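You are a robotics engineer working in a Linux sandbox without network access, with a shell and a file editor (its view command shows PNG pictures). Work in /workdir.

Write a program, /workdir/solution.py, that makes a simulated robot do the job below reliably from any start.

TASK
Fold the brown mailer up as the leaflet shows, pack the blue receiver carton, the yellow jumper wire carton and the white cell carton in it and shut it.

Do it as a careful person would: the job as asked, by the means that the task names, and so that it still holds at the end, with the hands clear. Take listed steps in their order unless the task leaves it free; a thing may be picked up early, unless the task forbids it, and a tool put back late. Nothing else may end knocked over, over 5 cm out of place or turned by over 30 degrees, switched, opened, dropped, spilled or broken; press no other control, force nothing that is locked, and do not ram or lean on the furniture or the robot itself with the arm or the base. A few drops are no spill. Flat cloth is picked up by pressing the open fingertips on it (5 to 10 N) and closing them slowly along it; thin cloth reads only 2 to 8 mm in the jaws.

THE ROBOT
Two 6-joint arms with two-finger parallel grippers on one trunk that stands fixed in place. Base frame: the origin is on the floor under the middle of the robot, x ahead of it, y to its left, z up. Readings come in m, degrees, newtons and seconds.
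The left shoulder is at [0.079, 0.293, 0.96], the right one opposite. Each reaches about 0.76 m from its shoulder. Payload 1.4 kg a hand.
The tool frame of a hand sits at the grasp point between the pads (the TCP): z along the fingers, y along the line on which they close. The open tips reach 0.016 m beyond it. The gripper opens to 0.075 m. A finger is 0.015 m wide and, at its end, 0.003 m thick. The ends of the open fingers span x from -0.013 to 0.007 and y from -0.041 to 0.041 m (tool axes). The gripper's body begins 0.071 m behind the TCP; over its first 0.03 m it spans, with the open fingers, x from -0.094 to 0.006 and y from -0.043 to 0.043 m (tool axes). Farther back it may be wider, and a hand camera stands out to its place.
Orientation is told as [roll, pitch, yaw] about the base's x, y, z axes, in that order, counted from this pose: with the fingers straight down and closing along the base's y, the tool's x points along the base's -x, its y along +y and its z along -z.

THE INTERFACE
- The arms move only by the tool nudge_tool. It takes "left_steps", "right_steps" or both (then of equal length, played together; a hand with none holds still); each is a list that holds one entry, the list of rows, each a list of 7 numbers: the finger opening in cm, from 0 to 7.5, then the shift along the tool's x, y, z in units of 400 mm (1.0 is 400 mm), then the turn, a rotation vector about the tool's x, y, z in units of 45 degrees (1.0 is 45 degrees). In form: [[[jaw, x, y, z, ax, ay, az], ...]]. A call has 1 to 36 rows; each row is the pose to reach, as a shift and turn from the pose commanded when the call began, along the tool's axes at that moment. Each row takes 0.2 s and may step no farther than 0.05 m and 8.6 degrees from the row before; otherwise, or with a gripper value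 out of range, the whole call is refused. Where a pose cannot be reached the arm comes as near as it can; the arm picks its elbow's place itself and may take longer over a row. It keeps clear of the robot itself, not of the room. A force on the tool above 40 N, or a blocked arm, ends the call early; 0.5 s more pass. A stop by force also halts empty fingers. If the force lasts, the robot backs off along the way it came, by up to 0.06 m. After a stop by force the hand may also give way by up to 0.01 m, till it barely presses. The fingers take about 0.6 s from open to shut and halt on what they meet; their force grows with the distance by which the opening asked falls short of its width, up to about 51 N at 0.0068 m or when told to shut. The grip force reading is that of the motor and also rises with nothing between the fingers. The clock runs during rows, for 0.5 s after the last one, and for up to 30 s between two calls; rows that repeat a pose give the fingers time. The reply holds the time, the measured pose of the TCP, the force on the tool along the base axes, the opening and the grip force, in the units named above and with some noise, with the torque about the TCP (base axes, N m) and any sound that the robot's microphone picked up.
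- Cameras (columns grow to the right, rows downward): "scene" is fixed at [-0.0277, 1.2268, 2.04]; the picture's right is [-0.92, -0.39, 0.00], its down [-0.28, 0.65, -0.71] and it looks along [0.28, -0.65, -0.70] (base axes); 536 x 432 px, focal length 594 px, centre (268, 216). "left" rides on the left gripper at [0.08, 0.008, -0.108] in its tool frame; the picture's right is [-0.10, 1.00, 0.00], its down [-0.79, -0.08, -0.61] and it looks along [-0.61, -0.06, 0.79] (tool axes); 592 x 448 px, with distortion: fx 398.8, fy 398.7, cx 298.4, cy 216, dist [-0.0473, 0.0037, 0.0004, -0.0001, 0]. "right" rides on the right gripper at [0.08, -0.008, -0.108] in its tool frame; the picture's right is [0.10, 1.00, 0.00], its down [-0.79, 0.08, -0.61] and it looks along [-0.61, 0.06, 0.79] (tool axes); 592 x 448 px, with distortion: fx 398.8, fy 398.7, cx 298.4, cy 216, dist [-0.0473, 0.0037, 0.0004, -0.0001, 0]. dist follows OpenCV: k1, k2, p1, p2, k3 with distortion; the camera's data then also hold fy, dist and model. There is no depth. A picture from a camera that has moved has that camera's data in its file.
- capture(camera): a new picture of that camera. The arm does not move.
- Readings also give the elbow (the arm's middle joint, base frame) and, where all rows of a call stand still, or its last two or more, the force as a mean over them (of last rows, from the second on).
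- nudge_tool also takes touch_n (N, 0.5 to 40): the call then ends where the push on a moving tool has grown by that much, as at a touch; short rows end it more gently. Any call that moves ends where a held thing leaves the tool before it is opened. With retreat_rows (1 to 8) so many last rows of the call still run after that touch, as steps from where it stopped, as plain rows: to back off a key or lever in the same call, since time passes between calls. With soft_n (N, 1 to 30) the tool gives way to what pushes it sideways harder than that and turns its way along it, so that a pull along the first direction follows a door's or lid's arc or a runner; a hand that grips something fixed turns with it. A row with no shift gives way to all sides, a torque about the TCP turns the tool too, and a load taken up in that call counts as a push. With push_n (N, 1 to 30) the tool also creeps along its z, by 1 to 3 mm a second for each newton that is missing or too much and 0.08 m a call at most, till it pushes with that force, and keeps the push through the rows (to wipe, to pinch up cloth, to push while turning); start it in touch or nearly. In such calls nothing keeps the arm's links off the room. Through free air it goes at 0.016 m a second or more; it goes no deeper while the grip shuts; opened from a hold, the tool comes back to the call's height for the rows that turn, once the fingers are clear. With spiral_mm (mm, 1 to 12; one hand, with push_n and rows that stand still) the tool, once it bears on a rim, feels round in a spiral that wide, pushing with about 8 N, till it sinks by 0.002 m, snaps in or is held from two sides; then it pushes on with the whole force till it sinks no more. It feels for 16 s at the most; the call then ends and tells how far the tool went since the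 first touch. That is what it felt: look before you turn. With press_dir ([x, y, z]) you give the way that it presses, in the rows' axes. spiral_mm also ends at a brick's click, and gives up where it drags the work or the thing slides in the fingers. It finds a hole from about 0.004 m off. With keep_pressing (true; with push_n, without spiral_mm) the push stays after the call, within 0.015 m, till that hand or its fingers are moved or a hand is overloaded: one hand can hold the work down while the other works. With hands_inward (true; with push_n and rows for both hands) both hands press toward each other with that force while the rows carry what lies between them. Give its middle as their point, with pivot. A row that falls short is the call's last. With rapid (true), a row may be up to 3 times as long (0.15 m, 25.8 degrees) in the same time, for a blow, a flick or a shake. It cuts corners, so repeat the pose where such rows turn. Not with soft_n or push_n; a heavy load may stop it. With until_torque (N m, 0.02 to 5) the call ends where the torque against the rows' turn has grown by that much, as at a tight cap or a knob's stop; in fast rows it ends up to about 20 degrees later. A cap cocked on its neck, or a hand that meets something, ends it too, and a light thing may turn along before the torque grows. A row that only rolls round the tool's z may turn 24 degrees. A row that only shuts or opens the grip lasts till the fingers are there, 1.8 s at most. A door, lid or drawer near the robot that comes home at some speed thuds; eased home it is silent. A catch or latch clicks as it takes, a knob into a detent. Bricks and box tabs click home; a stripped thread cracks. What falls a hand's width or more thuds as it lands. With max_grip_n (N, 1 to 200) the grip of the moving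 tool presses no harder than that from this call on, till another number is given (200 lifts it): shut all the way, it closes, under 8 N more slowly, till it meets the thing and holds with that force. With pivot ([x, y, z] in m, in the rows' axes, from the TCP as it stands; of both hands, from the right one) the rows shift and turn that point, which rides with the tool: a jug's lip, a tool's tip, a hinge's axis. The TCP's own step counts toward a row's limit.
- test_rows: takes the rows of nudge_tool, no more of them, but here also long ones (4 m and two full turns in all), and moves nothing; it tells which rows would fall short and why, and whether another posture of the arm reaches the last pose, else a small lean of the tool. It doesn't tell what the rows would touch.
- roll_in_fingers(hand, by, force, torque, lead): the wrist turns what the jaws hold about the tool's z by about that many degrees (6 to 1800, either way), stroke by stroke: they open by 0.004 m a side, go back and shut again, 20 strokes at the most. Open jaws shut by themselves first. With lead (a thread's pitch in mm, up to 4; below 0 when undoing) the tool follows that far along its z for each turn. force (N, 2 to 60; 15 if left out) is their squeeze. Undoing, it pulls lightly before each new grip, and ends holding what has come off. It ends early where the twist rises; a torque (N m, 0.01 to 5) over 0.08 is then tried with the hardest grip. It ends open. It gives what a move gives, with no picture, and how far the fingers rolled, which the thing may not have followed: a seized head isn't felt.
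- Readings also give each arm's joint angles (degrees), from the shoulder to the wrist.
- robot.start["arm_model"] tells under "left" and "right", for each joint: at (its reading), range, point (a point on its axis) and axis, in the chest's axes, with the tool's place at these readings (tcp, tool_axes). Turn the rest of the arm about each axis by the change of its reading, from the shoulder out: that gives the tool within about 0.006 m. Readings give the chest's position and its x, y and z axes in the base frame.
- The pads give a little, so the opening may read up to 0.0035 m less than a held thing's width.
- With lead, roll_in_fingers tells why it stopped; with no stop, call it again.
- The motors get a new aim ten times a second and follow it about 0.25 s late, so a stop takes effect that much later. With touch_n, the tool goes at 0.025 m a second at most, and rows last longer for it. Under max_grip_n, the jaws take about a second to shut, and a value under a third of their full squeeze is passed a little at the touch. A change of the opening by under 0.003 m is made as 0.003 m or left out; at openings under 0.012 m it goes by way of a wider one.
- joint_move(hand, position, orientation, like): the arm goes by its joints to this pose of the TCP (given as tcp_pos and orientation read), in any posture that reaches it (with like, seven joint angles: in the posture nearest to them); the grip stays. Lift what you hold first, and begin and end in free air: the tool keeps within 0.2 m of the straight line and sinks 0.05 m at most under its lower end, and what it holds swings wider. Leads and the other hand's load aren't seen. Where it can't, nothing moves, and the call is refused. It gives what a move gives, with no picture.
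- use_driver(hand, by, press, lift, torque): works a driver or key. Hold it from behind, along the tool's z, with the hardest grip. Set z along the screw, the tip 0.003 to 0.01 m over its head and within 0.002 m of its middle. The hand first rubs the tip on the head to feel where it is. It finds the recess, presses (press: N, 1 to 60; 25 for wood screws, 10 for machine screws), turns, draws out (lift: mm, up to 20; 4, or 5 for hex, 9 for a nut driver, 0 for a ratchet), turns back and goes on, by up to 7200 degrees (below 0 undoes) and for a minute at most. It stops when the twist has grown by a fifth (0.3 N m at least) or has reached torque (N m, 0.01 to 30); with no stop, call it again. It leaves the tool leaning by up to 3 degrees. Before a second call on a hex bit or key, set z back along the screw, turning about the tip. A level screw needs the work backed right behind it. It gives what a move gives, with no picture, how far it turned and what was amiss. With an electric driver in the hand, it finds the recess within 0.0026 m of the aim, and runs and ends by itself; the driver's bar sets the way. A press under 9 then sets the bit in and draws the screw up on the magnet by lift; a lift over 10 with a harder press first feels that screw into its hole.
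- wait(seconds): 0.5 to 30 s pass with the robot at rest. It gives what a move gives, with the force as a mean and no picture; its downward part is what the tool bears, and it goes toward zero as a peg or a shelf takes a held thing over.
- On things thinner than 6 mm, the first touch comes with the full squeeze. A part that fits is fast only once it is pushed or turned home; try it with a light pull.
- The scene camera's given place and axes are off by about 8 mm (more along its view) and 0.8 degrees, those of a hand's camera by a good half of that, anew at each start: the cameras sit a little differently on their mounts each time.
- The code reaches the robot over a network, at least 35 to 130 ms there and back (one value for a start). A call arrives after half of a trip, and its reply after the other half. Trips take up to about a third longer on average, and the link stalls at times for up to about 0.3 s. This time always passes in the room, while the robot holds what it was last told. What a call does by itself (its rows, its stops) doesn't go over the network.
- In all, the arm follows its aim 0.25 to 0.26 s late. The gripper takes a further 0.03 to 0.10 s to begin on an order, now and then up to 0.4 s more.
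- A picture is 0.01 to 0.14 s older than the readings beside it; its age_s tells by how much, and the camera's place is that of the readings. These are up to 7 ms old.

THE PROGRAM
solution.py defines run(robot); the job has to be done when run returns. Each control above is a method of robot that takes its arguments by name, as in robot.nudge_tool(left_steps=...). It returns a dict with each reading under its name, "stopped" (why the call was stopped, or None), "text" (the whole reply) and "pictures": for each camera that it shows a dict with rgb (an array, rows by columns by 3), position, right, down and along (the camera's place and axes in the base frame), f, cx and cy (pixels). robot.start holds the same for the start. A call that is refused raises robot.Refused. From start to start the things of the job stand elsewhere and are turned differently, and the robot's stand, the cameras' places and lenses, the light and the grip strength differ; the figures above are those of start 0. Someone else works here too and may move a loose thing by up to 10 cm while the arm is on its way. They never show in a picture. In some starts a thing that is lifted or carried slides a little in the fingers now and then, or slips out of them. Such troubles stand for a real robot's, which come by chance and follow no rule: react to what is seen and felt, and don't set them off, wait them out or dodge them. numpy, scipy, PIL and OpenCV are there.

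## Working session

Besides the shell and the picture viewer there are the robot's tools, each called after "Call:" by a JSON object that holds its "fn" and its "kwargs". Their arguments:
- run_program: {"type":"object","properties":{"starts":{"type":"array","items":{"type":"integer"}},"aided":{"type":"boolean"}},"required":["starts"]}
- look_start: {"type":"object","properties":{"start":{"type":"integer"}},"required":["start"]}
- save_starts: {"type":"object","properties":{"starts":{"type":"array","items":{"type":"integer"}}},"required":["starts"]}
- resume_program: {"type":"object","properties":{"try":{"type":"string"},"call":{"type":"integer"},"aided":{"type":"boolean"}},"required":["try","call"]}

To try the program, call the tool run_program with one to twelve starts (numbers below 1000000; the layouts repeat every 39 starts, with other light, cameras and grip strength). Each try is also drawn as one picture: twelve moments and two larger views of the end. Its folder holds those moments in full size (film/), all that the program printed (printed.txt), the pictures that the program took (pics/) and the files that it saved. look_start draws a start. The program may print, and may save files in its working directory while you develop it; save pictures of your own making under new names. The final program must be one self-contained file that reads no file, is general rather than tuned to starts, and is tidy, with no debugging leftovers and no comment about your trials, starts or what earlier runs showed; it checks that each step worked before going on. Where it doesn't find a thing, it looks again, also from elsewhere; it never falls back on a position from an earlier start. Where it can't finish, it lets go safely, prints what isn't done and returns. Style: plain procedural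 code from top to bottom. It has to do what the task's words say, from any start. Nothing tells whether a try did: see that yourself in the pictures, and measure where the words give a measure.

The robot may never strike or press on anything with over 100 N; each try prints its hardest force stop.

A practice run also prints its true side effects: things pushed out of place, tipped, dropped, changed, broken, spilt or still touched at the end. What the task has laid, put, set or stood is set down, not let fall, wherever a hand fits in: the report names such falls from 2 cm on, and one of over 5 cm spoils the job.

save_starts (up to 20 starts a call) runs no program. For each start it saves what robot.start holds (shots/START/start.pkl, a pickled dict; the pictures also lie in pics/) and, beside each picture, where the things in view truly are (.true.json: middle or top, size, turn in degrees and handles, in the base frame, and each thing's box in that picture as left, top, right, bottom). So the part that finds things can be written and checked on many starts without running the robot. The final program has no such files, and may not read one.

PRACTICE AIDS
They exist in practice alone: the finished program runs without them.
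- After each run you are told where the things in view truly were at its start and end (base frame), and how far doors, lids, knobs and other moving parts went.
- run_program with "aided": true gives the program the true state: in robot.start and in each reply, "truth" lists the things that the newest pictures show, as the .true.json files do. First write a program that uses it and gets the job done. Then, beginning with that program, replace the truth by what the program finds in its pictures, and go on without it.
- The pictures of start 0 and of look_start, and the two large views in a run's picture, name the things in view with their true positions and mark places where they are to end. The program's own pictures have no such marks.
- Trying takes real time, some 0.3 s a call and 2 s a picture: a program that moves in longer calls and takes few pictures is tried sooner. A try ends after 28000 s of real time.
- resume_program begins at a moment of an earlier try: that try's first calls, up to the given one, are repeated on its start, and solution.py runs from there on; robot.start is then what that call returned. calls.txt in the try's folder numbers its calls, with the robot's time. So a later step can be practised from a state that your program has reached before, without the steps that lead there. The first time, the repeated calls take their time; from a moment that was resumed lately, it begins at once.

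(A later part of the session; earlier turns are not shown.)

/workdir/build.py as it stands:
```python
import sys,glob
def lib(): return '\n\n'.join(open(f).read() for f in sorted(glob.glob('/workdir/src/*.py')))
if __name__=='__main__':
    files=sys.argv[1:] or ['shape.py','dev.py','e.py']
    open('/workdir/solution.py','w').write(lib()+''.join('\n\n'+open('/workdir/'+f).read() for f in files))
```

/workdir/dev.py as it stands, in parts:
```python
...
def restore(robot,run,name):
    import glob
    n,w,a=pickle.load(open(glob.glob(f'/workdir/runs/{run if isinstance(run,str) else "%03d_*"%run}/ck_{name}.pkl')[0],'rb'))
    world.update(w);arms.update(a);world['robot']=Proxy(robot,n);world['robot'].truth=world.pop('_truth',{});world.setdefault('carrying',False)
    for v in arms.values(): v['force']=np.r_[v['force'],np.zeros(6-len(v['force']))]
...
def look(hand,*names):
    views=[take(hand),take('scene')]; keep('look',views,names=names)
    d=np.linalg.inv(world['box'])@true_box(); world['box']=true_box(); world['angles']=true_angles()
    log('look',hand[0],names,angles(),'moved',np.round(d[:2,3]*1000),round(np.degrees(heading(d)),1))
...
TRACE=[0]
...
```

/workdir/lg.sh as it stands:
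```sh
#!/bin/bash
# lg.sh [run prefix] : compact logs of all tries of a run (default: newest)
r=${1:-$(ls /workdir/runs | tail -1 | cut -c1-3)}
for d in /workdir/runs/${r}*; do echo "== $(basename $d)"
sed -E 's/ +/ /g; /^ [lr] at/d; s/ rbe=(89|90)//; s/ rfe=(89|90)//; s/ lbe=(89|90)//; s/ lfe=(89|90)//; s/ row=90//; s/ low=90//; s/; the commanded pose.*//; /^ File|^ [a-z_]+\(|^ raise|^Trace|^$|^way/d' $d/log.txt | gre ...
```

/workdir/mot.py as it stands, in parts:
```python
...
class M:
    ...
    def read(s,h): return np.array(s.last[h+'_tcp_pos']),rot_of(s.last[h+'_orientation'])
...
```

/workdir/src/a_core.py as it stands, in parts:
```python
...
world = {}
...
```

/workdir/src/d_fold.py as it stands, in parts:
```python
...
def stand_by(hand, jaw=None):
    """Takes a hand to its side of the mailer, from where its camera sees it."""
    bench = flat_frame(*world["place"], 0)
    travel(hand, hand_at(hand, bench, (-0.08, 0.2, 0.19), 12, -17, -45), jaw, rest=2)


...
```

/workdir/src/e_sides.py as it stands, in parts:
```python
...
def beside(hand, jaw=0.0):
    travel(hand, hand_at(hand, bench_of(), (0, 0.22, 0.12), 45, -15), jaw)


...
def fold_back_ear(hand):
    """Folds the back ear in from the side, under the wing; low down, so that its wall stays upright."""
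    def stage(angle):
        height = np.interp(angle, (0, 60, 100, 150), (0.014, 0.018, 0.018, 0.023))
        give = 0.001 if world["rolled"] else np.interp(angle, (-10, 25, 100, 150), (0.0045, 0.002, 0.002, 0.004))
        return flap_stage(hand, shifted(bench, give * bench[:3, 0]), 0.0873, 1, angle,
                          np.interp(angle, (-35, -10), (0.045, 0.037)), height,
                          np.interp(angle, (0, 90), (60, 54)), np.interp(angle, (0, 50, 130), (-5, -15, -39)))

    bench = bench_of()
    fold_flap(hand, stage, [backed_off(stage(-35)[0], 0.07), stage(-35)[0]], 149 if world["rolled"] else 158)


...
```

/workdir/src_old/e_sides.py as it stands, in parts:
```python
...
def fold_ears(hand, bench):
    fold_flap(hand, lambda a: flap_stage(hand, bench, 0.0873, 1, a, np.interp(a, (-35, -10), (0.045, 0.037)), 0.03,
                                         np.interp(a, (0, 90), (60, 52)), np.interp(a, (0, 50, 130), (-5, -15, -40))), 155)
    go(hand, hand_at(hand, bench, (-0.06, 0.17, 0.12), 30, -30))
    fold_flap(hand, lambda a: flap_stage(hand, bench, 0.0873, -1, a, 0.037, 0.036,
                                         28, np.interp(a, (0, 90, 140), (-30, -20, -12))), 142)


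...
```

Call:
{"fn": "run_program", "kwargs": {"starts": [1,4,8,18], "aided": true}}

```text
start 1: the program ran to its end; ended at 774 s after 344 calls; force stops 0; side effects: spares box right side is still touched; spares box right inner is still touched; spares box right roll is still touched; picture: runs/082_start1/film.png
truly, at the start (base frame, m): brown mailer middle [0.479, 0.162, 0.741], turned -154.0 degrees; blue receiver carton middle [0.353, -0.124, 0.748], turned -116.0 degrees; brown mailer inside top [0.481, 0.158, 0.743], turned -154.0 degrees; yellow jumper wire carton middle [0.319, -0.046, 0.748], turned -89.0 degrees; white cell carton middle [0.675, -0.135, 0.749], turned 18.0 degrees; brown mailer right lid wing middle [0.46, -0.036, 0.741], turned to 0.0 degrees (shut 90.0, open 0.0); brown mailer right front ear middle [0.342, 0.189, 0.741], turned to -0.0 degrees (shut 90.0, open 0.0); brown mailer right back ear middle [0.415, 0.038, 0.741], turned to 0.0 degrees (shut 90.0, open 0.0); brown mailer right wall top middle [0.337, 0.093, 0.741], turned to 0.0 degrees (shut 90.0, open 0.0); brown mailer right inner wall middle [0.306, 0.079, 0.741], turned to 0.0 degrees (shut 90.0, open 0.0); brown mailer right outer wall middle [0.368, 0.108, 0.741], turned to -0.0 degrees (shut 90.0, open 0.0); brown mailer front wall middle [0.442, 0.238, 0.741], turned to 0.0 degrees (shut 90.0, open 0.0); brown mailer lid middle [0.552, 0.009, 0.741], turned to -0.0 degrees (shut 90.0, open 0.0); brown mailer tuck flap middle [0.587, -0.064, 0.741], turned to -0.0 degrees (shut 90.0, open 0.0); brown mailer back wall middle [0.516, 0.084, 0.741], turned to -0.0 degrees (shut 90.0, open 0.0); brown mailer left front ear middle [0.543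, 0.286, 0.741], turned to -0.0 degrees (shut 90.0, open 0.0)
truly, at the end (base frame, m): brown mailer middle [0.467, 0.165, 0.742], turned -91.0 degrees; blue receiver carton middle [0.352, -0.156, 0.748], turned -119.0 degrees; brown mailer inside top [0.471, 0.165, 0.743], turned -91.0 degrees; yellow jumper wire carton middle [0.496, -0.161, 0.748], turned -89.0 degrees; white cell carton middle [0.675, -0.135, 0.749], turned 18.0 degrees; brown mailer right inner wall middle [0.465, 0.093, 0.782], turned to 111.1 degrees (shut 90.0, open 0.0); brown mailer right outer wall middle [0.465, 0.074, 0.773], turned to 89.2 degrees (shut 90.0, open 0.0); brown mailer right back ear middle [0.51, 0.077, 0.779], turned to 89.1 degrees (shut 90.0, open 0.0); brown mailer right wall top middle [0.465, 0.076, 0.807], turned to 41.5 degrees (shut 90.0, open 0.0); brown mailer right front ear middle [0.431, 0.078, 0.775], turned to 89.3 degrees (shut 90.0, open 0.0); brown mailer back wall middle [0.534, 0.164, 0.771], turned to 65.9 degrees (shut 90.0, open 0.0); brown mailer front wall middle [0.409, 0.166, 0.773], turned to 82.8 degrees (shut 90.0, open 0.0); brown mailer right lid wing middle [0.566, 0.061, 0.847], turned to 0.5 degrees (shut 90.0, open 0.0); brown mailer lid middle [0.568, 0.163, 0.847], turned to -0.6 degrees (shut 90.0, open 0.0); brown mailer left back ear middle [0.538, 0.275, 0.767], turned to -8.9 degrees (shut 90.0, open 0.0); brown mailer left front ear middle [0.411, 0.278, 0.771], turned to -0.8 degrees (shut 90.0, open 0.0)
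truly, parts that move: brown mailer right lid wing turns from 90 (shut) to 0 (open) degrees: 0 at the start, 0 to 0.5 on the way, 0.5 at the end; brown mailer right front ear turns from 90 (shut) to 0 (open) degrees: -0 at the start, -6.9 to 145.4 on the way, 89.3 at the end; brown mailer right back ear turns from 90 (shut) to 0 (open) degrees: 0 at the start, -27.9 to 121.6 on the way, 89.1 at the end; brown mailer right wall top turns from 90 (shut) to 0 (open) degrees: 0 at the start, -0.1 to 65.9 on the way, 41.5 at the end; brown mailer right inner wall turns from 90 (shut) to 0 (open) degrees: 0 at the start, 0 to 125.1 on the way, 111.1 at the end; brown mailer right outer wall turns from 90 (shut) to 0 (open) degrees: -0 at the start, -0 to 90.5 on the way, 89.2 at the end; brown mailer front wall turns from 90 (shut) to 0 (open) degrees: 0 at the start, 0 to 138.3 on the way, 82.8 at the end; brown mailer lid turns from 90 (shut) to 0 (open) degrees: -0 at the start, -2.2 to 9.8 on the way, -0.6 at the end

start 4: the program ran to its end; ended at 761 s after 326 calls; force stops 0; side effects: spares box right side is still touched; spares box right inner is still touched; spares box right roll is still touched; picture: runs/082_start4/film.png
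truly, at the start (base frame, m): brown mailer middle [0.445, 0.165, 0.741], turned -142.0 degrees; blue receiver carton middle [0.335, -0.152, 0.748], turned -153.0 degrees; brown mailer inside top [0.448, 0.161, 0.743], turned -142.0 degrees; yellow jumper wire carton middle [0.429, -0.136, 0.748], turned 48.0 degrees; white cell carton middle [0.553, -0.133, 0.749], turned 88.0 degrees; brown mailer right front ear middle [0.306, 0.163, 0.741], turned to -0.0 degrees (shut 90.0, open 0.0); brown mailer right outer wall middle [0.348, 0.09, 0.741], turned to -0.0 degrees (shut 90.0, open 0.0); brown mailer right wall top middle [0.321, 0.068, 0.741], turned to -0.0 degrees (shut 90.0, open 0.0); brown mailer right inner wall middle [0.294, 0.047, 0.741], turned to -0.0 degrees (shut 90.0, open 0.0); brown mailer front wall middle [0.393, 0.232, 0.741], turned to 0.0 degrees (shut 90.0, open 0.0); brown mailer right back ear middle [0.409, 0.03, 0.741], turned to 0.0 degrees (shut 90.0, open 0.0); brown mailer right lid wing middle [0.468, -0.033, 0.741], turned to 0.0 degrees (shut 90.0, open 0.0); brown mailer back wall middle [0.498, 0.097, 0.741], turned to -0.0 degrees (shut 90.0, open 0.0); brown mailer left front ear middle [0.482, 0.299, 0.741], turned to -0.0 degrees (shut 90.0, open 0.0); brown mailer left outer wall middle [0.542, 0.239, 0.741], turned to -0.0 degrees (shut 90.0, open 0.0); brown mailer lid middle [0.549, 0.03, 0.741], turned to -0.0 degrees (shut 90.0, open 0.0)
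truly, at the end (base frame, m): brown mailer middle [0.448, 0.172, 0.742], turned -91.0 degrees; blue receiver carton middle [0.335, -0.152, 0.748], turned -153.0 degrees; brown mailer inside top [0.452, 0.172, 0.743], turned -91.0 degrees; yellow jumper wire carton middle [0.429, -0.136, 0.748], turned 48.0 degrees; white cell carton middle [0.553, -0.133, 0.749], turned 88.0 degrees; brown mailer right inner wall middle [0.447, 0.099, 0.783], turned to 111.3 degrees (shut 90.0, open 0.0); brown mailer right outer wall middle [0.447, 0.081, 0.773], turned to 89.2 degrees (shut 90.0, open 0.0); brown mailer right back ear middle [0.492, 0.083, 0.779], turned to 89.1 degrees (shut 90.0, open 0.0); brown mailer right wall top middle [0.447, 0.082, 0.807], turned to 41.3 degrees (shut 90.0, open 0.0); brown mailer right front ear middle [0.413, 0.085, 0.775], turned to 89.3 degrees (shut 90.0, open 0.0); brown mailer back wall middle [0.515, 0.171, 0.771], turned to 65.9 degrees (shut 90.0, open 0.0); brown mailer front wall middle [0.39, 0.173, 0.773], turned to 82.6 degrees (shut 90.0, open 0.0); brown mailer right lid wing middle [0.549, 0.068, 0.847], turned to 0.3 degrees (shut 90.0, open 0.0); brown mailer lid middle [0.55, 0.17, 0.847], turned to -0.8 degrees (shut 90.0, open 0.0); brown mailer left back ear middle [0.52, 0.281, 0.767], turned to -10.1 degrees (shut 90.0, open 0.0); brown mailer left front ear middle [0.392, 0.284, 0.771], turned to -0.8 degrees (shut 90.0, open 0.0)
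truly, parts that move: brown mailer right front ear turns from 90 (shut) to 0 (open) degrees: -0 at the start, -7 to 147.4 on the way, 89.3 at the end; brown mailer right outer wall turns from 90 (shut) to 0 (open) degrees: -0 at the start, -0 to 90.5 on the way, 89.2 at the end; brown mailer right wall top turns from 90 (shut) to 0 (open) degrees: -0 at the start, -0.1 to 64.7 on the way, 41.3 at the end; brown mailer right inner wall turns from 90 (shut) to 0 (open) degrees: -0 at the start, -0 to 124.8 on the way, 111.3 at the end; brown mailer front wall turns from 90 (shut) to 0 (open) degrees: 0 at the start, 0 to 138.3 on the way, 82.6 at the end; brown mailer right back ear turns from 90 (shut) to 0 (open) degrees: 0 at the start, -27.9 to 125.5 on the way, 89.1 at the end; brown mailer right lid wing turns from 90 (shut) to 0 (open) degrees: 0 at the start, -0.5 to 0.4 on the way, 0.3 at the end; brown mailer back wall turns from 90 (shut) to 0 (open) degrees: -0 at the start, -0 to 147 on the way, 65.9 at the end

start 8: the program ran to its end; ended at 747 s after 315 calls; force stops 0; side effects: spares box right side is still touched; spares box right inner is still touched; spares box right roll is still touched; picture: runs/082_start8/film.png
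truly, at the start (base frame, m): brown mailer middle [0.325, 0.103, 0.741], turned -52.0 degrees; blue receiver carton middle [0.2, -0.078, 0.748], turned 163.0 degrees; brown mailer inside top [0.328, 0.106, 0.743], turned -52.0 degrees; yellow jumper wire carton middle [0.316, -0.124, 0.748], turned -95.0 degrees; white cell carton middle [0.55, -0.083, 0.749], turned -110.0 degrees; brown mailer back wall middle [0.392, 0.156, 0.741], turned to -0.0 degrees (shut 90.0, open 0.0); brown mailer left outer wall middle [0.249, 0.2, 0.741], turned to -0.0 degrees (shut 90.0, open 0.0); brown mailer front wall middle [0.258, 0.051, 0.741], turned to 0.0 degrees (shut 90.0, open 0.0); brown mailer left back ear middle [0.322, 0.243, 0.741], turned to 0.0 degrees (shut 90.0, open 0.0); brown mailer left front ear middle [0.19, 0.139, 0.741], turned to -0.0 degrees (shut 90.0, open 0.0); brown mailer left wall top middle [0.227, 0.227, 0.741], turned to 0.0 degrees (shut 90.0, open 0.0); brown mailer right outer wall middle [0.4, 0.007, 0.741], turned to -0.0 degrees (shut 90.0, open 0.0); brown mailer left inner wall middle [0.206, 0.254, 0.741], turned to 0.0 degrees (shut 90.0, open 0.0); brown mailer right back ear middle [0.459, 0.068, 0.741], turned to 0.0 degrees (shut 90.0, open 0.0); brown mailer right front ear middle [0.327, -0.036, 0.741], turned to -0.0 degrees (shut 90.0, open 0.0); brown mailer lid middle [0.458, 0.208, 0.741], turned to -0.0 degrees (shut 90.0, open 0.0)
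truly, at the end (base frame, m): brown mailer middle [0.45, 0.174, 0.742], turned -90.0 degrees; blue receiver carton middle [0.2, -0.078, 0.748], turned 163.0 degrees; brown mailer inside top [0.454, 0.174, 0.743], turned -90.0 degrees; yellow jumper wire carton middle [0.316, -0.124, 0.748], turned -95.0 degrees; white cell carton middle [0.605, -0.121, 0.749], turned -116.0 degrees; brown mailer right inner wall middle [0.45, 0.102, 0.783], turned to 111.1 degrees (shut 90.0, open 0.0); brown mailer right outer wall middle [0.451, 0.083, 0.774], turned to 89.2 degrees (shut 90.0, open 0.0); brown mailer right back ear middle [0.495, 0.087, 0.779], turned to 89.1 degrees (shut 90.0, open 0.0); brown mailer right wall top middle [0.451, 0.085, 0.807], turned to 41.5 degrees (shut 90.0, open 0.0); brown mailer right front ear middle [0.417, 0.087, 0.775], turned to 89.3 degrees (shut 90.0, open 0.0); brown mailer back wall middle [0.517, 0.175, 0.771], turned to 65.9 degrees (shut 90.0, open 0.0); brown mailer front wall middle [0.392, 0.174, 0.773], turned to 83.2 degrees (shut 90.0, open 0.0); brown mailer right lid wing middle [0.552, 0.072, 0.847], turned to 1.0 degrees (shut 90.0, open 0.0); brown mailer lid middle [0.552, 0.175, 0.847], turned to -0.9 degrees (shut 90.0, open 0.0); brown mailer left back ear middle [0.52, 0.286, 0.767], turned to -10.2 degrees (shut 90.0, open 0.0); brown mailer left front ear middle [0.392, 0.285, 0.771], turned to -0.3 degrees (shut 90.0, open 0.0)
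truly, parts that move: brown mailer back wall turns from 90 (shut) to 0 (open) degrees: -0 at the start, -0 to 147 on the way, 65.9 at the end; brown mailer left outer wall turns from 90 (shut) to 0 (open) degrees: -0 at the start, -0 to 0.9 on the way, 0.7 at the end; brown mailer front wall turns from 90 (shut) to 0 (open) degrees: 0 at the start, 0 to 139.4 on the way, 83.2 at the end; brown mailer left back ear turns from 90 (shut) to 0 (open) degrees: 0 at the start, -27.9 to 0.1 on the way, -10.2 at the end; brown mailer left front ear turns from 90 (shut) to 0 (open) degrees: -0 at the start, -9.2 to 0.1 on the way, -0.3 at the end; brown mailer left wall top turns from 90 (shut) to 0 (open) degrees: 0 at the start, 0 to 0 on the way, -0 at the end; brown mailer right outer wall turns from 90 (shut) to 0 (open) degrees: -0 at the start, -0 to 90.5 on the way, 89.2 at the end; brown mailer left inner wall turns from 90 (shut) to 0 (open) degrees: 0 at the start, 0 to 0 on the way, -0 at the end

start 18: the program ran to its end; ended at 810 s after 358 calls; force stops 0; side effects: spares box right side is still touched; spares box right inner is still touched; spares box right roll is still touched; picture: runs/082_start18/film.png
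truly, at the start (base frame, m): brown mailer middle [0.5, 0.179, 0.741], turned 177.0 degrees; blue receiver carton middle [0.289, -0.176, 0.748], turned 48.0 degrees; brown mailer inside top [0.499, 0.175, 0.743], turned 177.0 degrees; yellow jumper wire carton middle [0.346, -0.081, 0.748], turned -59.0 degrees; white cell carton middle [0.585, -0.161, 0.749], turned 119.0 degrees; brown mailer right inner wall middle [0.308, 0.19, 0.741], turned to 0.0 degrees (shut 90.0, open 0.0); brown mailer right wall top middle [0.343, 0.188, 0.741], turned to 0.0 degrees (shut 90.0, open 0.0); brown mailer right outer wall middle [0.377, 0.186, 0.741], turned to -0.0 degrees (shut 90.0, open 0.0); brown mailer right back ear middle [0.384, 0.101, 0.741], turned to 0.0 degrees (shut 90.0, open 0.0); brown mailer right front ear middle [0.393, 0.269, 0.741], turned to -0.0 degrees (shut 90.0, open 0.0); brown mailer right lid wing middle [0.387, 0.015, 0.741], turned to 0.0 degrees (shut 90.0, open 0.0); brown mailer back wall middle [0.495, 0.093, 0.741], turned to -0.0 degrees (shut 90.0, open 0.0); brown mailer tuck flap middle [0.485, -0.071, 0.741], turned to -0.0 degrees (shut 90.0, open 0.0); brown mailer lid middle [0.49, 0.009, 0.741], turned to -0.0 degrees (shut 90.0, open 0.0); brown mailer front wall middle [0.505, 0.264, 0.741], turned to 0.0 degrees (shut 90.0, open 0.0); brown mailer left back ear middle [0.606, 0.088, 0.741], turned to 0.0 degrees (shut 90.0, open 0.0)
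truly, at the end (base frame, m): brown mailer middle [0.437, 0.175, 0.741], turned -88.0 degrees; blue receiver carton middle [0.289, -0.176, 0.748], turned 48.0 degrees; brown mailer inside top [0.441, 0.175, 0.743], turned -88.0 degrees; yellow jumper wire carton middle [0.366, -0.128, 0.748], turned -63.0 degrees; brown mailer right outer wall middle [0.44, 0.084, 0.773], turned to 90.4 degrees (shut 90.0, open 0.0); brown mailer right inner wall middle [0.44, 0.091, 0.776], turned to 116.2 degrees (shut 90.0, open 0.0); brown mailer right back ear middle [0.475, 0.089, 0.775], turned to 90.0 degrees (shut 90.0, open 0.0); brown mailer right wall top middle [0.44, 0.088, 0.806], turned to 63.6 degrees (shut 90.0, open 0.0); brown mailer right front ear middle [0.408, 0.087, 0.773], turned to 89.9 degrees (shut 90.0, open 0.0); brown mailer back wall middle [0.496, 0.177, 0.773], turned to 81.2 degrees (shut 90.0, open 0.0); brown mailer right lid wing middle [0.512, 0.074, 0.856], turned to 0.0 degrees (shut 90.0, open 0.0); brown mailer front wall middle [0.382, 0.173, 0.773], turned to 86.9 degrees (shut 90.0, open 0.0); brown mailer lid middle [0.509, 0.177, 0.856], turned to -0.5 degrees (shut 90.0, open 0.0); brown mailer tuck flap middle [0.522, 0.177, 0.935], turned to 0.4 degrees (shut 90.0, open 0.0); brown mailer left front ear middle [0.378, 0.285, 0.772], turned to -0.9 degrees (shut 90.0, open 0.0); brown mailer left back ear middle [0.498, 0.287, 0.77], turned to -14.0 degrees (shut 90.0, open 0.0)
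truly, parts that move: brown mailer right inner wall turns from 90 (shut) to 0 (open) degrees: 0 at the start, 0 to 124.1 on the way, 116.2 at the end; brown mailer right wall top turns from 90 (shut) to 0 (open) degrees: 0 at the start, -0.1 to 63.6 on the way, 63.6 at the end; brown mailer right outer wall turns from 90 (shut) to 0 (open) degrees: -0 at the start, -0 to 90.5 on the way, 90.4 at the end; brown mailer right back ear turns from 90 (shut) to 0 (open) degrees: 0 at the start, -35.4 to 133 on the way, 90 at the end; brown mailer right front ear turns from 90 (shut) to 0 (open) degrees: -0 at the start, -5.5 to 147.7 on the way, 89.9 at the end; brown mailer right lid wing turns from 90 (shut) to 0 (open) degrees: 0 at the start, -1.5 to 0.1 on the way, 0 at the end; brown mailer back wall turns from 90 (shut) to 0 (open) degrees: -0 at the start, -0 to 148.7 on the way, 81.2 at the end; brown mailer tuck flap turns from 90 (shut) to 0 (open) degrees: -0 at the start, -0 to 3.7 on the way, 0.4 at the end
```

```bash
cd /workdir; G='calibrated|recal|CK|Error|Hindered|Unfin|fail|!|\?\?|search' ./lg.sh
```

```text
== 082_start1
search 0.7862701416015625
calibrated 9 0.9936668497322773 2.5786241329589847 [ 0.4637 0.1721 -2.6693]
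CK found 40
calibrated 8 1.165585279189688 3.3332004721997346 [ 0.4258 0.1349 -0.0022]
recal moved [1.1 0.2] -0.25
CK placed 122
CK back 168
CK front 203
CK round 226
CK ears+ 279
CK astride+ 323
 ! 338 stopped in row 6 (right hand): the arm was blocked
 ! 339 stops so far: 1
 ! 340 stops so far: 1
 ! 341 stops so far: 1
<run_path>.Hindered: stopped in row 6 (right hand): the arm was blocked
fail bw=66 fw=83 lbe=-9 lfe=-1 riw=111 row=89 rwt=42 | [0.467, 0.165, 0.742] -91.0 t0
== 082_start18
search 0.6587892174720764
calibrated 10 1.4382662657733132 7.677304555354382 [0.5105 0.1642 3.0534]
CK found 39
calibrated 8 1.4820374115492496 7.9440040772256015 [0.4218 0.1344 0.0236]
recal moved [-0.5 2.2] 0.09
CK placed 120
CK back 165
 ?? arms 46 mm apart body body; commanded 24 m5 body
 ?? arms 38 mm apart body body; commanded 25 m5 body
CK front 200
CK round 220
CK ears+ 271
 ! 308 stopped in row 2 (right hand): the held thing left the tool
 ! 319 stopped in row 3 (right hand): the held thing left the tool
CK astride+ 327
<run_path>.Unfinished: no click
fail bw=81 fw=87 lbe=-14 lfe=-1 riw=116 rwt=64 | [0.437, 0.175, 0.741] -88.0 t0
== 082_start4
search 0.6916312575340271
calibrated 10 1.327416986750118 4.7379629139157435 [ 0.4518 0.1631 -2.479 ]
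CK found 40
calibrated 8 1.3285018022450765 4.86755749602755 [ 0.4292 0.1371 -0.069 ]
recal moved [-1. 0.5] -0.01
CK placed 102
CK back 148
CK front 185
CK round 209
CK ears+ 260
CK astride+ 305
 ! 320 stopped in row 6 (right hand): the arm was blocked
 ! 321 stops so far: 1
 ! 322 stops so far: 1
 ! 323 stops so far: 1
<run_path>.Hindered: stopped in row 6 (right hand): the arm was blocked
fail bw=66 fw=83 lbe=-10 lfe=-1 ld=-1 riw=111 row=89 rwt=41 | [0.448, 0.172, 0.742] -91.0 t0
== 082_start8
search 0.6171534061431885
calibrated 10 1.7844444705112685 7.1090747996212675 [ 0.3235 0.102 -0.9139]
CK found 39
calibrated 8 1.6201171789342146 7.4342071094279305 [ 0.3939 0.1288 -0.0176]
recal moved [-0.5 0.7] 0.12
CK placed 90
CK back 133
CK front 169
CK round 198
CK ears+ 249
CK astride+ 294
 ! 309 stopped in row 6 (right hand): the arm was blocked
 ! 310 stops so far: 1
 ! 311 stops so far: 1
 ! 312 stops so far: 1
<run_path>.Hindered: stopped in row 6 (right hand): the arm was blocked
fail bw=66 fw=83 lbe=-10 ld=-1 riw=111 rlwg=1 row=89 rwt=42 | [0.45, 0.174, 0.742] -90.0 t0
```

```bash
cd /workdir && for s in 1 18; do ./lg.sh 082_start$s | sed -n '/CK front/,/fail/p' | head -42 | cut -c1-130 | sed 's/, 0.74[0-9]\]/]/; s/ lfe=-1//; s/ t0//'; done 2>&1 | head -75
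```

```text
CK front 203
front 0.0025
look l () bw=74 fw=82 lbe=-11 rfe=-1 tf=1 | [0.444, 0.145] -91.0 moved [1. 0.] -0.3
front 0.0026
CK round 226
look r ('back',) bw=74 fw=89 lbe=-11 rfe=-1 | [0.448, 0.146] -91.0 moved [-1. -1.] 0.0
flap bw=35 fw=89 rbe=120 rfe=-1 | [0.451, 0.148] -89.0
look r ('back', 'back ear+') bw=47 fw=89 lbe=-6 rbe=72 rfe=-1 | [0.451, 0.148] -89.0 moved [-2. 3.] 2.1
flap bw=48 fw=89 rbe=72 rfe=141 | [0.451, 0.148] -89.0
look r ('back', 'back ear+', 'front ear+') bw=48 fw=89 lbe=-6 rbe=72 rfe=87 | [0.451, 0.147] -89.0 moved [1. 0.] 
CK ears+ 279
upright bw=85 fw=89 lbe=-6 ld=-1 rbe=72 rfe=87 | [0.451, 0.149] -89.0
let bw=62 fw=89 lbe=-9 rbe=72 riw=1 row=39 rwt=1 | [0.451, 0.149] -89.0
r75 bw=60 fw=89 rbe=94 riw=14 rwt=58 | [0.451, 0.149] -89.0
r155 bw=60 fw=89 riw=107 row=89 rwt=44 | [0.451, 0.149] -89.0
j13 back=61.6 top+=49.2 inner+=118.1 w [0.0026, 0.0177] clicks 0
pinched back=62.8 top+=54.5 inner+=124.6 w [0.0026, 0.0085] clicks 0
CK astride+ 323
hard back=64.3 top+=53.6 inner+=124.7 w [0.0746, 0.0087] clicks 0
palm back=64.7 top+=54.4 inner+=124.7 w [0.0746, 0.0087] clicks 0
eased back=65.0 top+=47.6 inner+=114.4 w [0.0746, 0.0242] clicks 0
hard back=65.5 top+=53.0 inner+=125.1 w [0.0746, 0.0089] clicks 0
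palm back=65.5 top+=55.0 inner+=124.3 w [0.0746, 0.0088] clicks 0
 ! 338 stopped in row 6 (right hand): the arm was blocked
 ! 339 stops so far: 1
 ! 340 stops so far: 1
 ! 341 stops so far: 1
nd, clicks)
 ~~~~~^^^^^^^^^^^^^^
 ~~~~~^^^^^^^^^^^^^^^^^^^^^^^^^^^^^^^^^^^^^^^^^^^^^^^^^^^^^
 ~~~~^^^^^^^^^^^^^^^^^^^^^^^^^^^^^^^^^^^^^^^^^^^^^^^^^^^
 ~~~~~^^^^^^^^^^^^^^^^^^^^^^^^^^
 ~~~~^^^^^^^^^^^^^^^^^^^^^^^^^^^^^^^^^^^^^^^^^^^^^^^^^^^^^^^^^^^^^^^^^^^^^^^^^^^^^^^^^^^^^^^^^^
<run_path>.Hindered: stopped in row 6 (right hand): the arm was blocked
fail bw=66 fw=83 lbe=-9 riw=111 row=89 rwt=42 | [0.467, 0.165] -91.0
CK front 200
front 0.0026
look l () bw=74 fw=82 lbe=-14 rfe=-1 | [0.418, 0.164] -89.0 moved [ 1. -3.] -0.6
front 0.003
CK round 220
look r ('back',) bw=75 fw=88 lbe=-14 rfe=-1 | [0.426, 0.166] -88.0 moved [-1. 0.] -0.1
flap bw=41 fw=90 rbe=130 rfe=-1 | [0.428, 0.167] -87.0 t2
CK front 200
front 0.0026
look l () bw=74 fw=82 lbe=-14 rfe=-1 | [0.418, 0.164] -89.0 moved [ 1. -3.] -0.6
front 0.003
CK round 220
look r ('back',) bw=75 fw=88 lbe=-14 rfe=-1 | [0.426, 0.166] -88.0 moved [-1. 0.] -0.1
flap bw=41 fw=90 rbe=130 rfe=-1 | [0.428, 0.167] -87.0 t2
look r ('back', 'back ear+') bw=57 fw=88 lbe=-10 rbe=79 rfe=-1 | [0.428, 0.166] -87.0 moved [-0. 2.] 1.0
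flap bw=59 fw=88 lbe=-10 rbe=79 rfe=144 | [0.428, 0.166] -88.0
look r ('back', 'back ear+', 'front ear+') bw=59 fw=88 lbe=-10 rbe=79 rfe=88 | [0.428, 0.166] -88.0 moved [1. 0.]
CK ears+ 271
upright bw=88 fw=89 lbe=-14 rbe=79 rfe=88 rlwg=-2 | [0.427, 0.165] -88.0 t1
let bw=72 fw=87 lbe=-14 low=1 rbe=87 riw=1 row=40 rwt=1 | [0.43, 0.166] -87.0
r75 bw=71 fw=87 low=1 rbe=97 riw=15 rwt=58 | [0.43, 0.166] -87.0
 ! 308 stopped in row 2 (right hand): the held thing left the tool
r155 bw=72 fw=87 low=1 riw=109 row=89 rwt=40 | [0.431, 0.166] -87.0
 ! 319 stopped in row 3 (right hand): the held thing left the tool
j13 back=73.5 top+=47.9 inner+=122.8 w [0.003, 0.0144] clicks 0
pinched back=74.3 top+=55.5 inner+=123.8 w [0.003, 0.0081] clicks 0
CK astride+ 327
hard back=77.6 top+=56.1 inner+=123.3 w [0.0747, 0.0081] clicks 0
palm back=78.4 top+=57.6 inner+=121.9 w [0.0747, 0.0085] clicks 0
eased back=79.2 top+=52.9 inner+=122.5 w [0.0747, 0.0133] clicks 0
hard back=79.9 top+=57.2 inner+=122.2 w [0.0747, 0.0081] clicks 0
palm back=80.1 top+=59.9 inner+=119.8 w [0.0747, 0.0089] clicks 0
eased back=80.4 top+=60.1 inner+=119.5 w [0.0747, 0.0092] clicks 0
hard back=80.6 top+=58.5 inner+=121.0 w [0.0747, 0.0081] clicks 0
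palm back=80.6 top+=58.9 inner+=120.7 w [0.0747, 0.0081] clicks 0
eased back=80.8 top+=61.1 inner+=118.5 w [0.0747, 0.0089] clicks 0
hard back=80.9 top+=60.7 inner+=119.0 w [0.0747, 0.0081] clicks 0
palm back=81.0 top+=62.5 inner+=117.3 w [0.0747, 0.0089] clicks 0
eased back=81.2 top+=63.4 inner+=116.3 w [0.0747, 0.0096] clicks 0
 ~~~~~~~~~~~~~~~~~~~~~^^
```

```bash
cd /workdir && python3 - <<'E'
p='src/e_sides.py'; s=open(p).read()
s=s.replace('''        height = np.interp(angle, (0, 60, 100, 150), (0.014, 0.018, 0.018, 0.023))
        give = 0.001 if world["rolled"] else np.interp(angle, (-10, 25, 100, 150), (0.0045, 0.002, 0.002, 0.004))
''','''        height = np.interp(angle, (0, 80), (0.02, 0.03))
        give = 0.001 if world["rolled"] else np.interp(angle, (-10, 25, 70, 120), (0.006, 0.003, 0.004, 0.009))
''').replace("else 158)","else 168)").replace("(0, 90), (60, 54)","(0, 90), (60, 52)").replace("(-5, -15, -39)","(-5, -15, -40)")
open(p,'w').write(s)
E
cat > e.py <<'E'
@guarded
def run(robot):
    restore(robot,'082_start1','round'); hand='right'
    stand_by(hand,0.075); look(hand); beside(hand); TRACE[0]=('back','back ear+','wing+','front ear+')
    fold_back_ear(hand); stand_by(hand,0.075); look(hand)
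E
python3 build.py
```

```text
(no output)
```

Call:
{"fn": "resume_program", "kwargs": {"try": "082_start1", "call": 226, "aided": true}}

```text
start 1: the program ran to its end; ended at 637 s after 52 calls; force stops 0; side effects: spares box front is still touched; picture: runs/083_start1/film.png
truly, at the start (base frame, m): brown mailer middle [0.479, 0.162, 0.741], turned -154.0 degrees; blue receiver carton middle [0.353, -0.124, 0.748], turned -116.0 degrees; brown mailer inside top [0.481, 0.158, 0.743], turned -154.0 degrees; yellow jumper wire carton middle [0.319, -0.046, 0.748], turned -89.0 degrees; white cell carton middle [0.675, -0.135, 0.749], turned 18.0 degrees; brown mailer right lid wing middle [0.46, -0.036, 0.741], turned to 0.0 degrees (shut 90.0, open 0.0); brown mailer right front ear middle [0.342, 0.189, 0.741], turned to -0.0 degrees (shut 90.0, open 0.0); brown mailer right back ear middle [0.415, 0.038, 0.741], turned to 0.0 degrees (shut 90.0, open 0.0); brown mailer right wall top middle [0.337, 0.093, 0.741], turned to 0.0 degrees (shut 90.0, open 0.0); brown mailer right inner wall middle [0.306, 0.079, 0.741], turned to 0.0 degrees (shut 90.0, open 0.0); brown mailer right outer wall middle [0.368, 0.108, 0.741], turned to -0.0 degrees (shut 90.0, open 0.0); brown mailer front wall middle [0.442, 0.238, 0.741], turned to 0.0 degrees (shut 90.0, open 0.0); brown mailer lid middle [0.552, 0.009, 0.741], turned to -0.0 degrees (shut 90.0, open 0.0); brown mailer tuck flap middle [0.587, -0.064, 0.741], turned to -0.0 degrees (shut 90.0, open 0.0); brown mailer back wall middle [0.516, 0.084, 0.741], turned to -0.0 degrees (shut 90.0, open 0.0); brown mailer left front ear middle [0.543, 0.286, 0.741], turned to -0.0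 degrees (shut 90.0, open 0.0)
truly, at the end (base frame, m): brown mailer middle [0.449, 0.147, 0.742], turned -90.0 degrees; blue receiver carton middle [0.352, -0.156, 0.748], turned -119.0 degrees; brown mailer inside top [0.453, 0.147, 0.743], turned -90.0 degrees; yellow jumper wire carton middle [0.496, -0.161, 0.748], turned -89.0 degrees; white cell carton middle [0.675, -0.135, 0.749], turned 18.0 degrees; brown mailer left front ear middle [0.394, 0.258, 0.772], turned to -0.9 degrees (shut 90.0, open 0.0); brown mailer front wall middle [0.394, 0.147, 0.773], turned to 88.6 degrees (shut 90.0, open 0.0); brown mailer left outer wall middle [0.449, 0.269, 0.742], turned to 0.1 degrees (shut 90.0, open 0.0); brown mailer left wall top middle [0.449, 0.304, 0.742], turned to 0.2 degrees (shut 90.0, open 0.0); brown mailer left back ear middle [0.52, 0.258, 0.767], turned to -10.8 degrees (shut 90.0, open 0.0); brown mailer left inner wall middle [0.449, 0.338, 0.742], turned to -0.0 degrees (shut 90.0, open 0.0); brown mailer back wall middle [0.517, 0.147, 0.77], turned to 65.2 degrees (shut 90.0, open 0.0); brown mailer left lid wing middle [0.552, 0.25, 0.846], turned to 0.0 degrees (shut 90.0, open 0.0); brown mailer lid middle [0.552, 0.147, 0.846], turned to -0.6 degrees (shut 90.0, open 0.0); brown mailer right front ear middle [0.394, 0.035, 0.772], turned to -1.0 degrees (shut 90.0, open 0.0); brown mailer right back ear middle [0.494, 0.061, 0.779], turned to 94.1 degrees (shut 90.0, open 0.0)
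truly, parts that move: brown mailer right lid wing turns from 90 (shut) to 0 (open) degrees: 0 at the start, 0 to 0.2 on the way, 0.1 at the end; brown mailer right front ear turns from 90 (shut) to 0 (open) degrees: -0 at the start, -6.9 to 0.1 on the way, -1 at the end; brown mailer right back ear turns from 90 (shut) to 0 (open) degrees: 0 at the start, -27.9 to 159.7 on the way, 94.1 at the end; brown mailer right wall top turns from 90 (shut) to 0 (open) degrees: 0 at the start, -0.1 to 0 on the way, -0.1 at the end; brown mailer right inner wall turns from 90 (shut) to 0 (open) degrees: 0 at the start, 0 to 0.1 on the way, -0 at the end; brown mailer right outer wall turns from 90 (shut) to 0 (open) degrees: -0 at the start, -0 to 0.8 on the way, 0.2 at the end; brown mailer front wall turns from 90 (shut) to 0 (open) degrees: 0 at the start, 0 to 138.3 on the way, 88.6 at the end; brown mailer lid turns from 90 (shut) to 0 (open) degrees: -0 at the start, -2.2 to 9.8 on the way, -0.6 at the end
```

```bash
cd /workdir && ./lg.sh
```

```text
== 083_start1
look r () bw=74 fw=89 lbe=-11 lfe=-1 rfe=-1 | [0.448, 0.146, 0.742] -91.0 t0 moved [-1. -1.] 0.0
back=74 back ear+=12 wing+=0 front ear+=-1 f=1.5 lag=-8.0 [ 56. -125. 14.] [ 64. -125. 21.]
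back=74 back ear+=17 wing+=0 front ear+=-1 f=0.7 lag=-1.6 [ 49. -129. 14.] [ 53. -125. 22.]
back=74 back ear+=28 wing+=0 front ear+=-1 f=0.5 lag=1.3 [ 41. -126. 16.] [ 42. -122. 24.]
back=74 back ear+=44 wing+=0 front ear+=-1 f=0.6 lag=0.8 [ 32. -120. 19.] [ 34. -116. 26.]
back=74 back ear+=61 wing+=0 front ear+=-1 f=0.7 lag=0.4 [ 23. -111. 22.] [ 27. -108. 28.]
back=77 back ear+=77 wing+=0 front ear+=-1 f=0.8 lag=0.8 [ 20. -100. 24.] [ 23. -99. 30.]
back=77 back ear+=93 wing+=0 front ear+=-1 f=0.9 lag=0.2 [ 19. -89. 26.] [ 23. -89. 30.]
back=77 back ear+=107 wing+=0 front ear+=-1 f=0.9 lag=-0.4 [ 25. -80. 30.] [ 25. -80. 30.]
back=77 back ear+=122 wing+=0 front ear+=-1 f=0.9 lag=-2.1 [ 29. -70. 33.] [ 29. -72. 30.]
back=72 back ear+=132 wing+=0 front ear+=-1 f=0.5 lag=-1.9 [ 34. -63. 32.] [ 33. -64. 30.]
back=67 back ear+=143 wing+=0 front ear+=-1 f=0.2 lag=-1.8 [ 41. -57. 33.] [ 39. -58. 30.]
back=65 back ear+=157 wing+=0 front ear+=-1 f=0.0 lag=-2.6 [ 50. -53. 32.] [ 47. -53. 30.]
flap bw=65 fw=89 lbe=-11 lfe=-1 rbe=157 rfe=-1 | [0.449, 0.147, 0.742] -90.0 t0
look r () bw=65 fw=89 lbe=-11 lfe=-1 rbe=94 rfe=-1 | [0.449, 0.147, 0.742] -90.0 t0 moved [-1. 1.] 1.0
```

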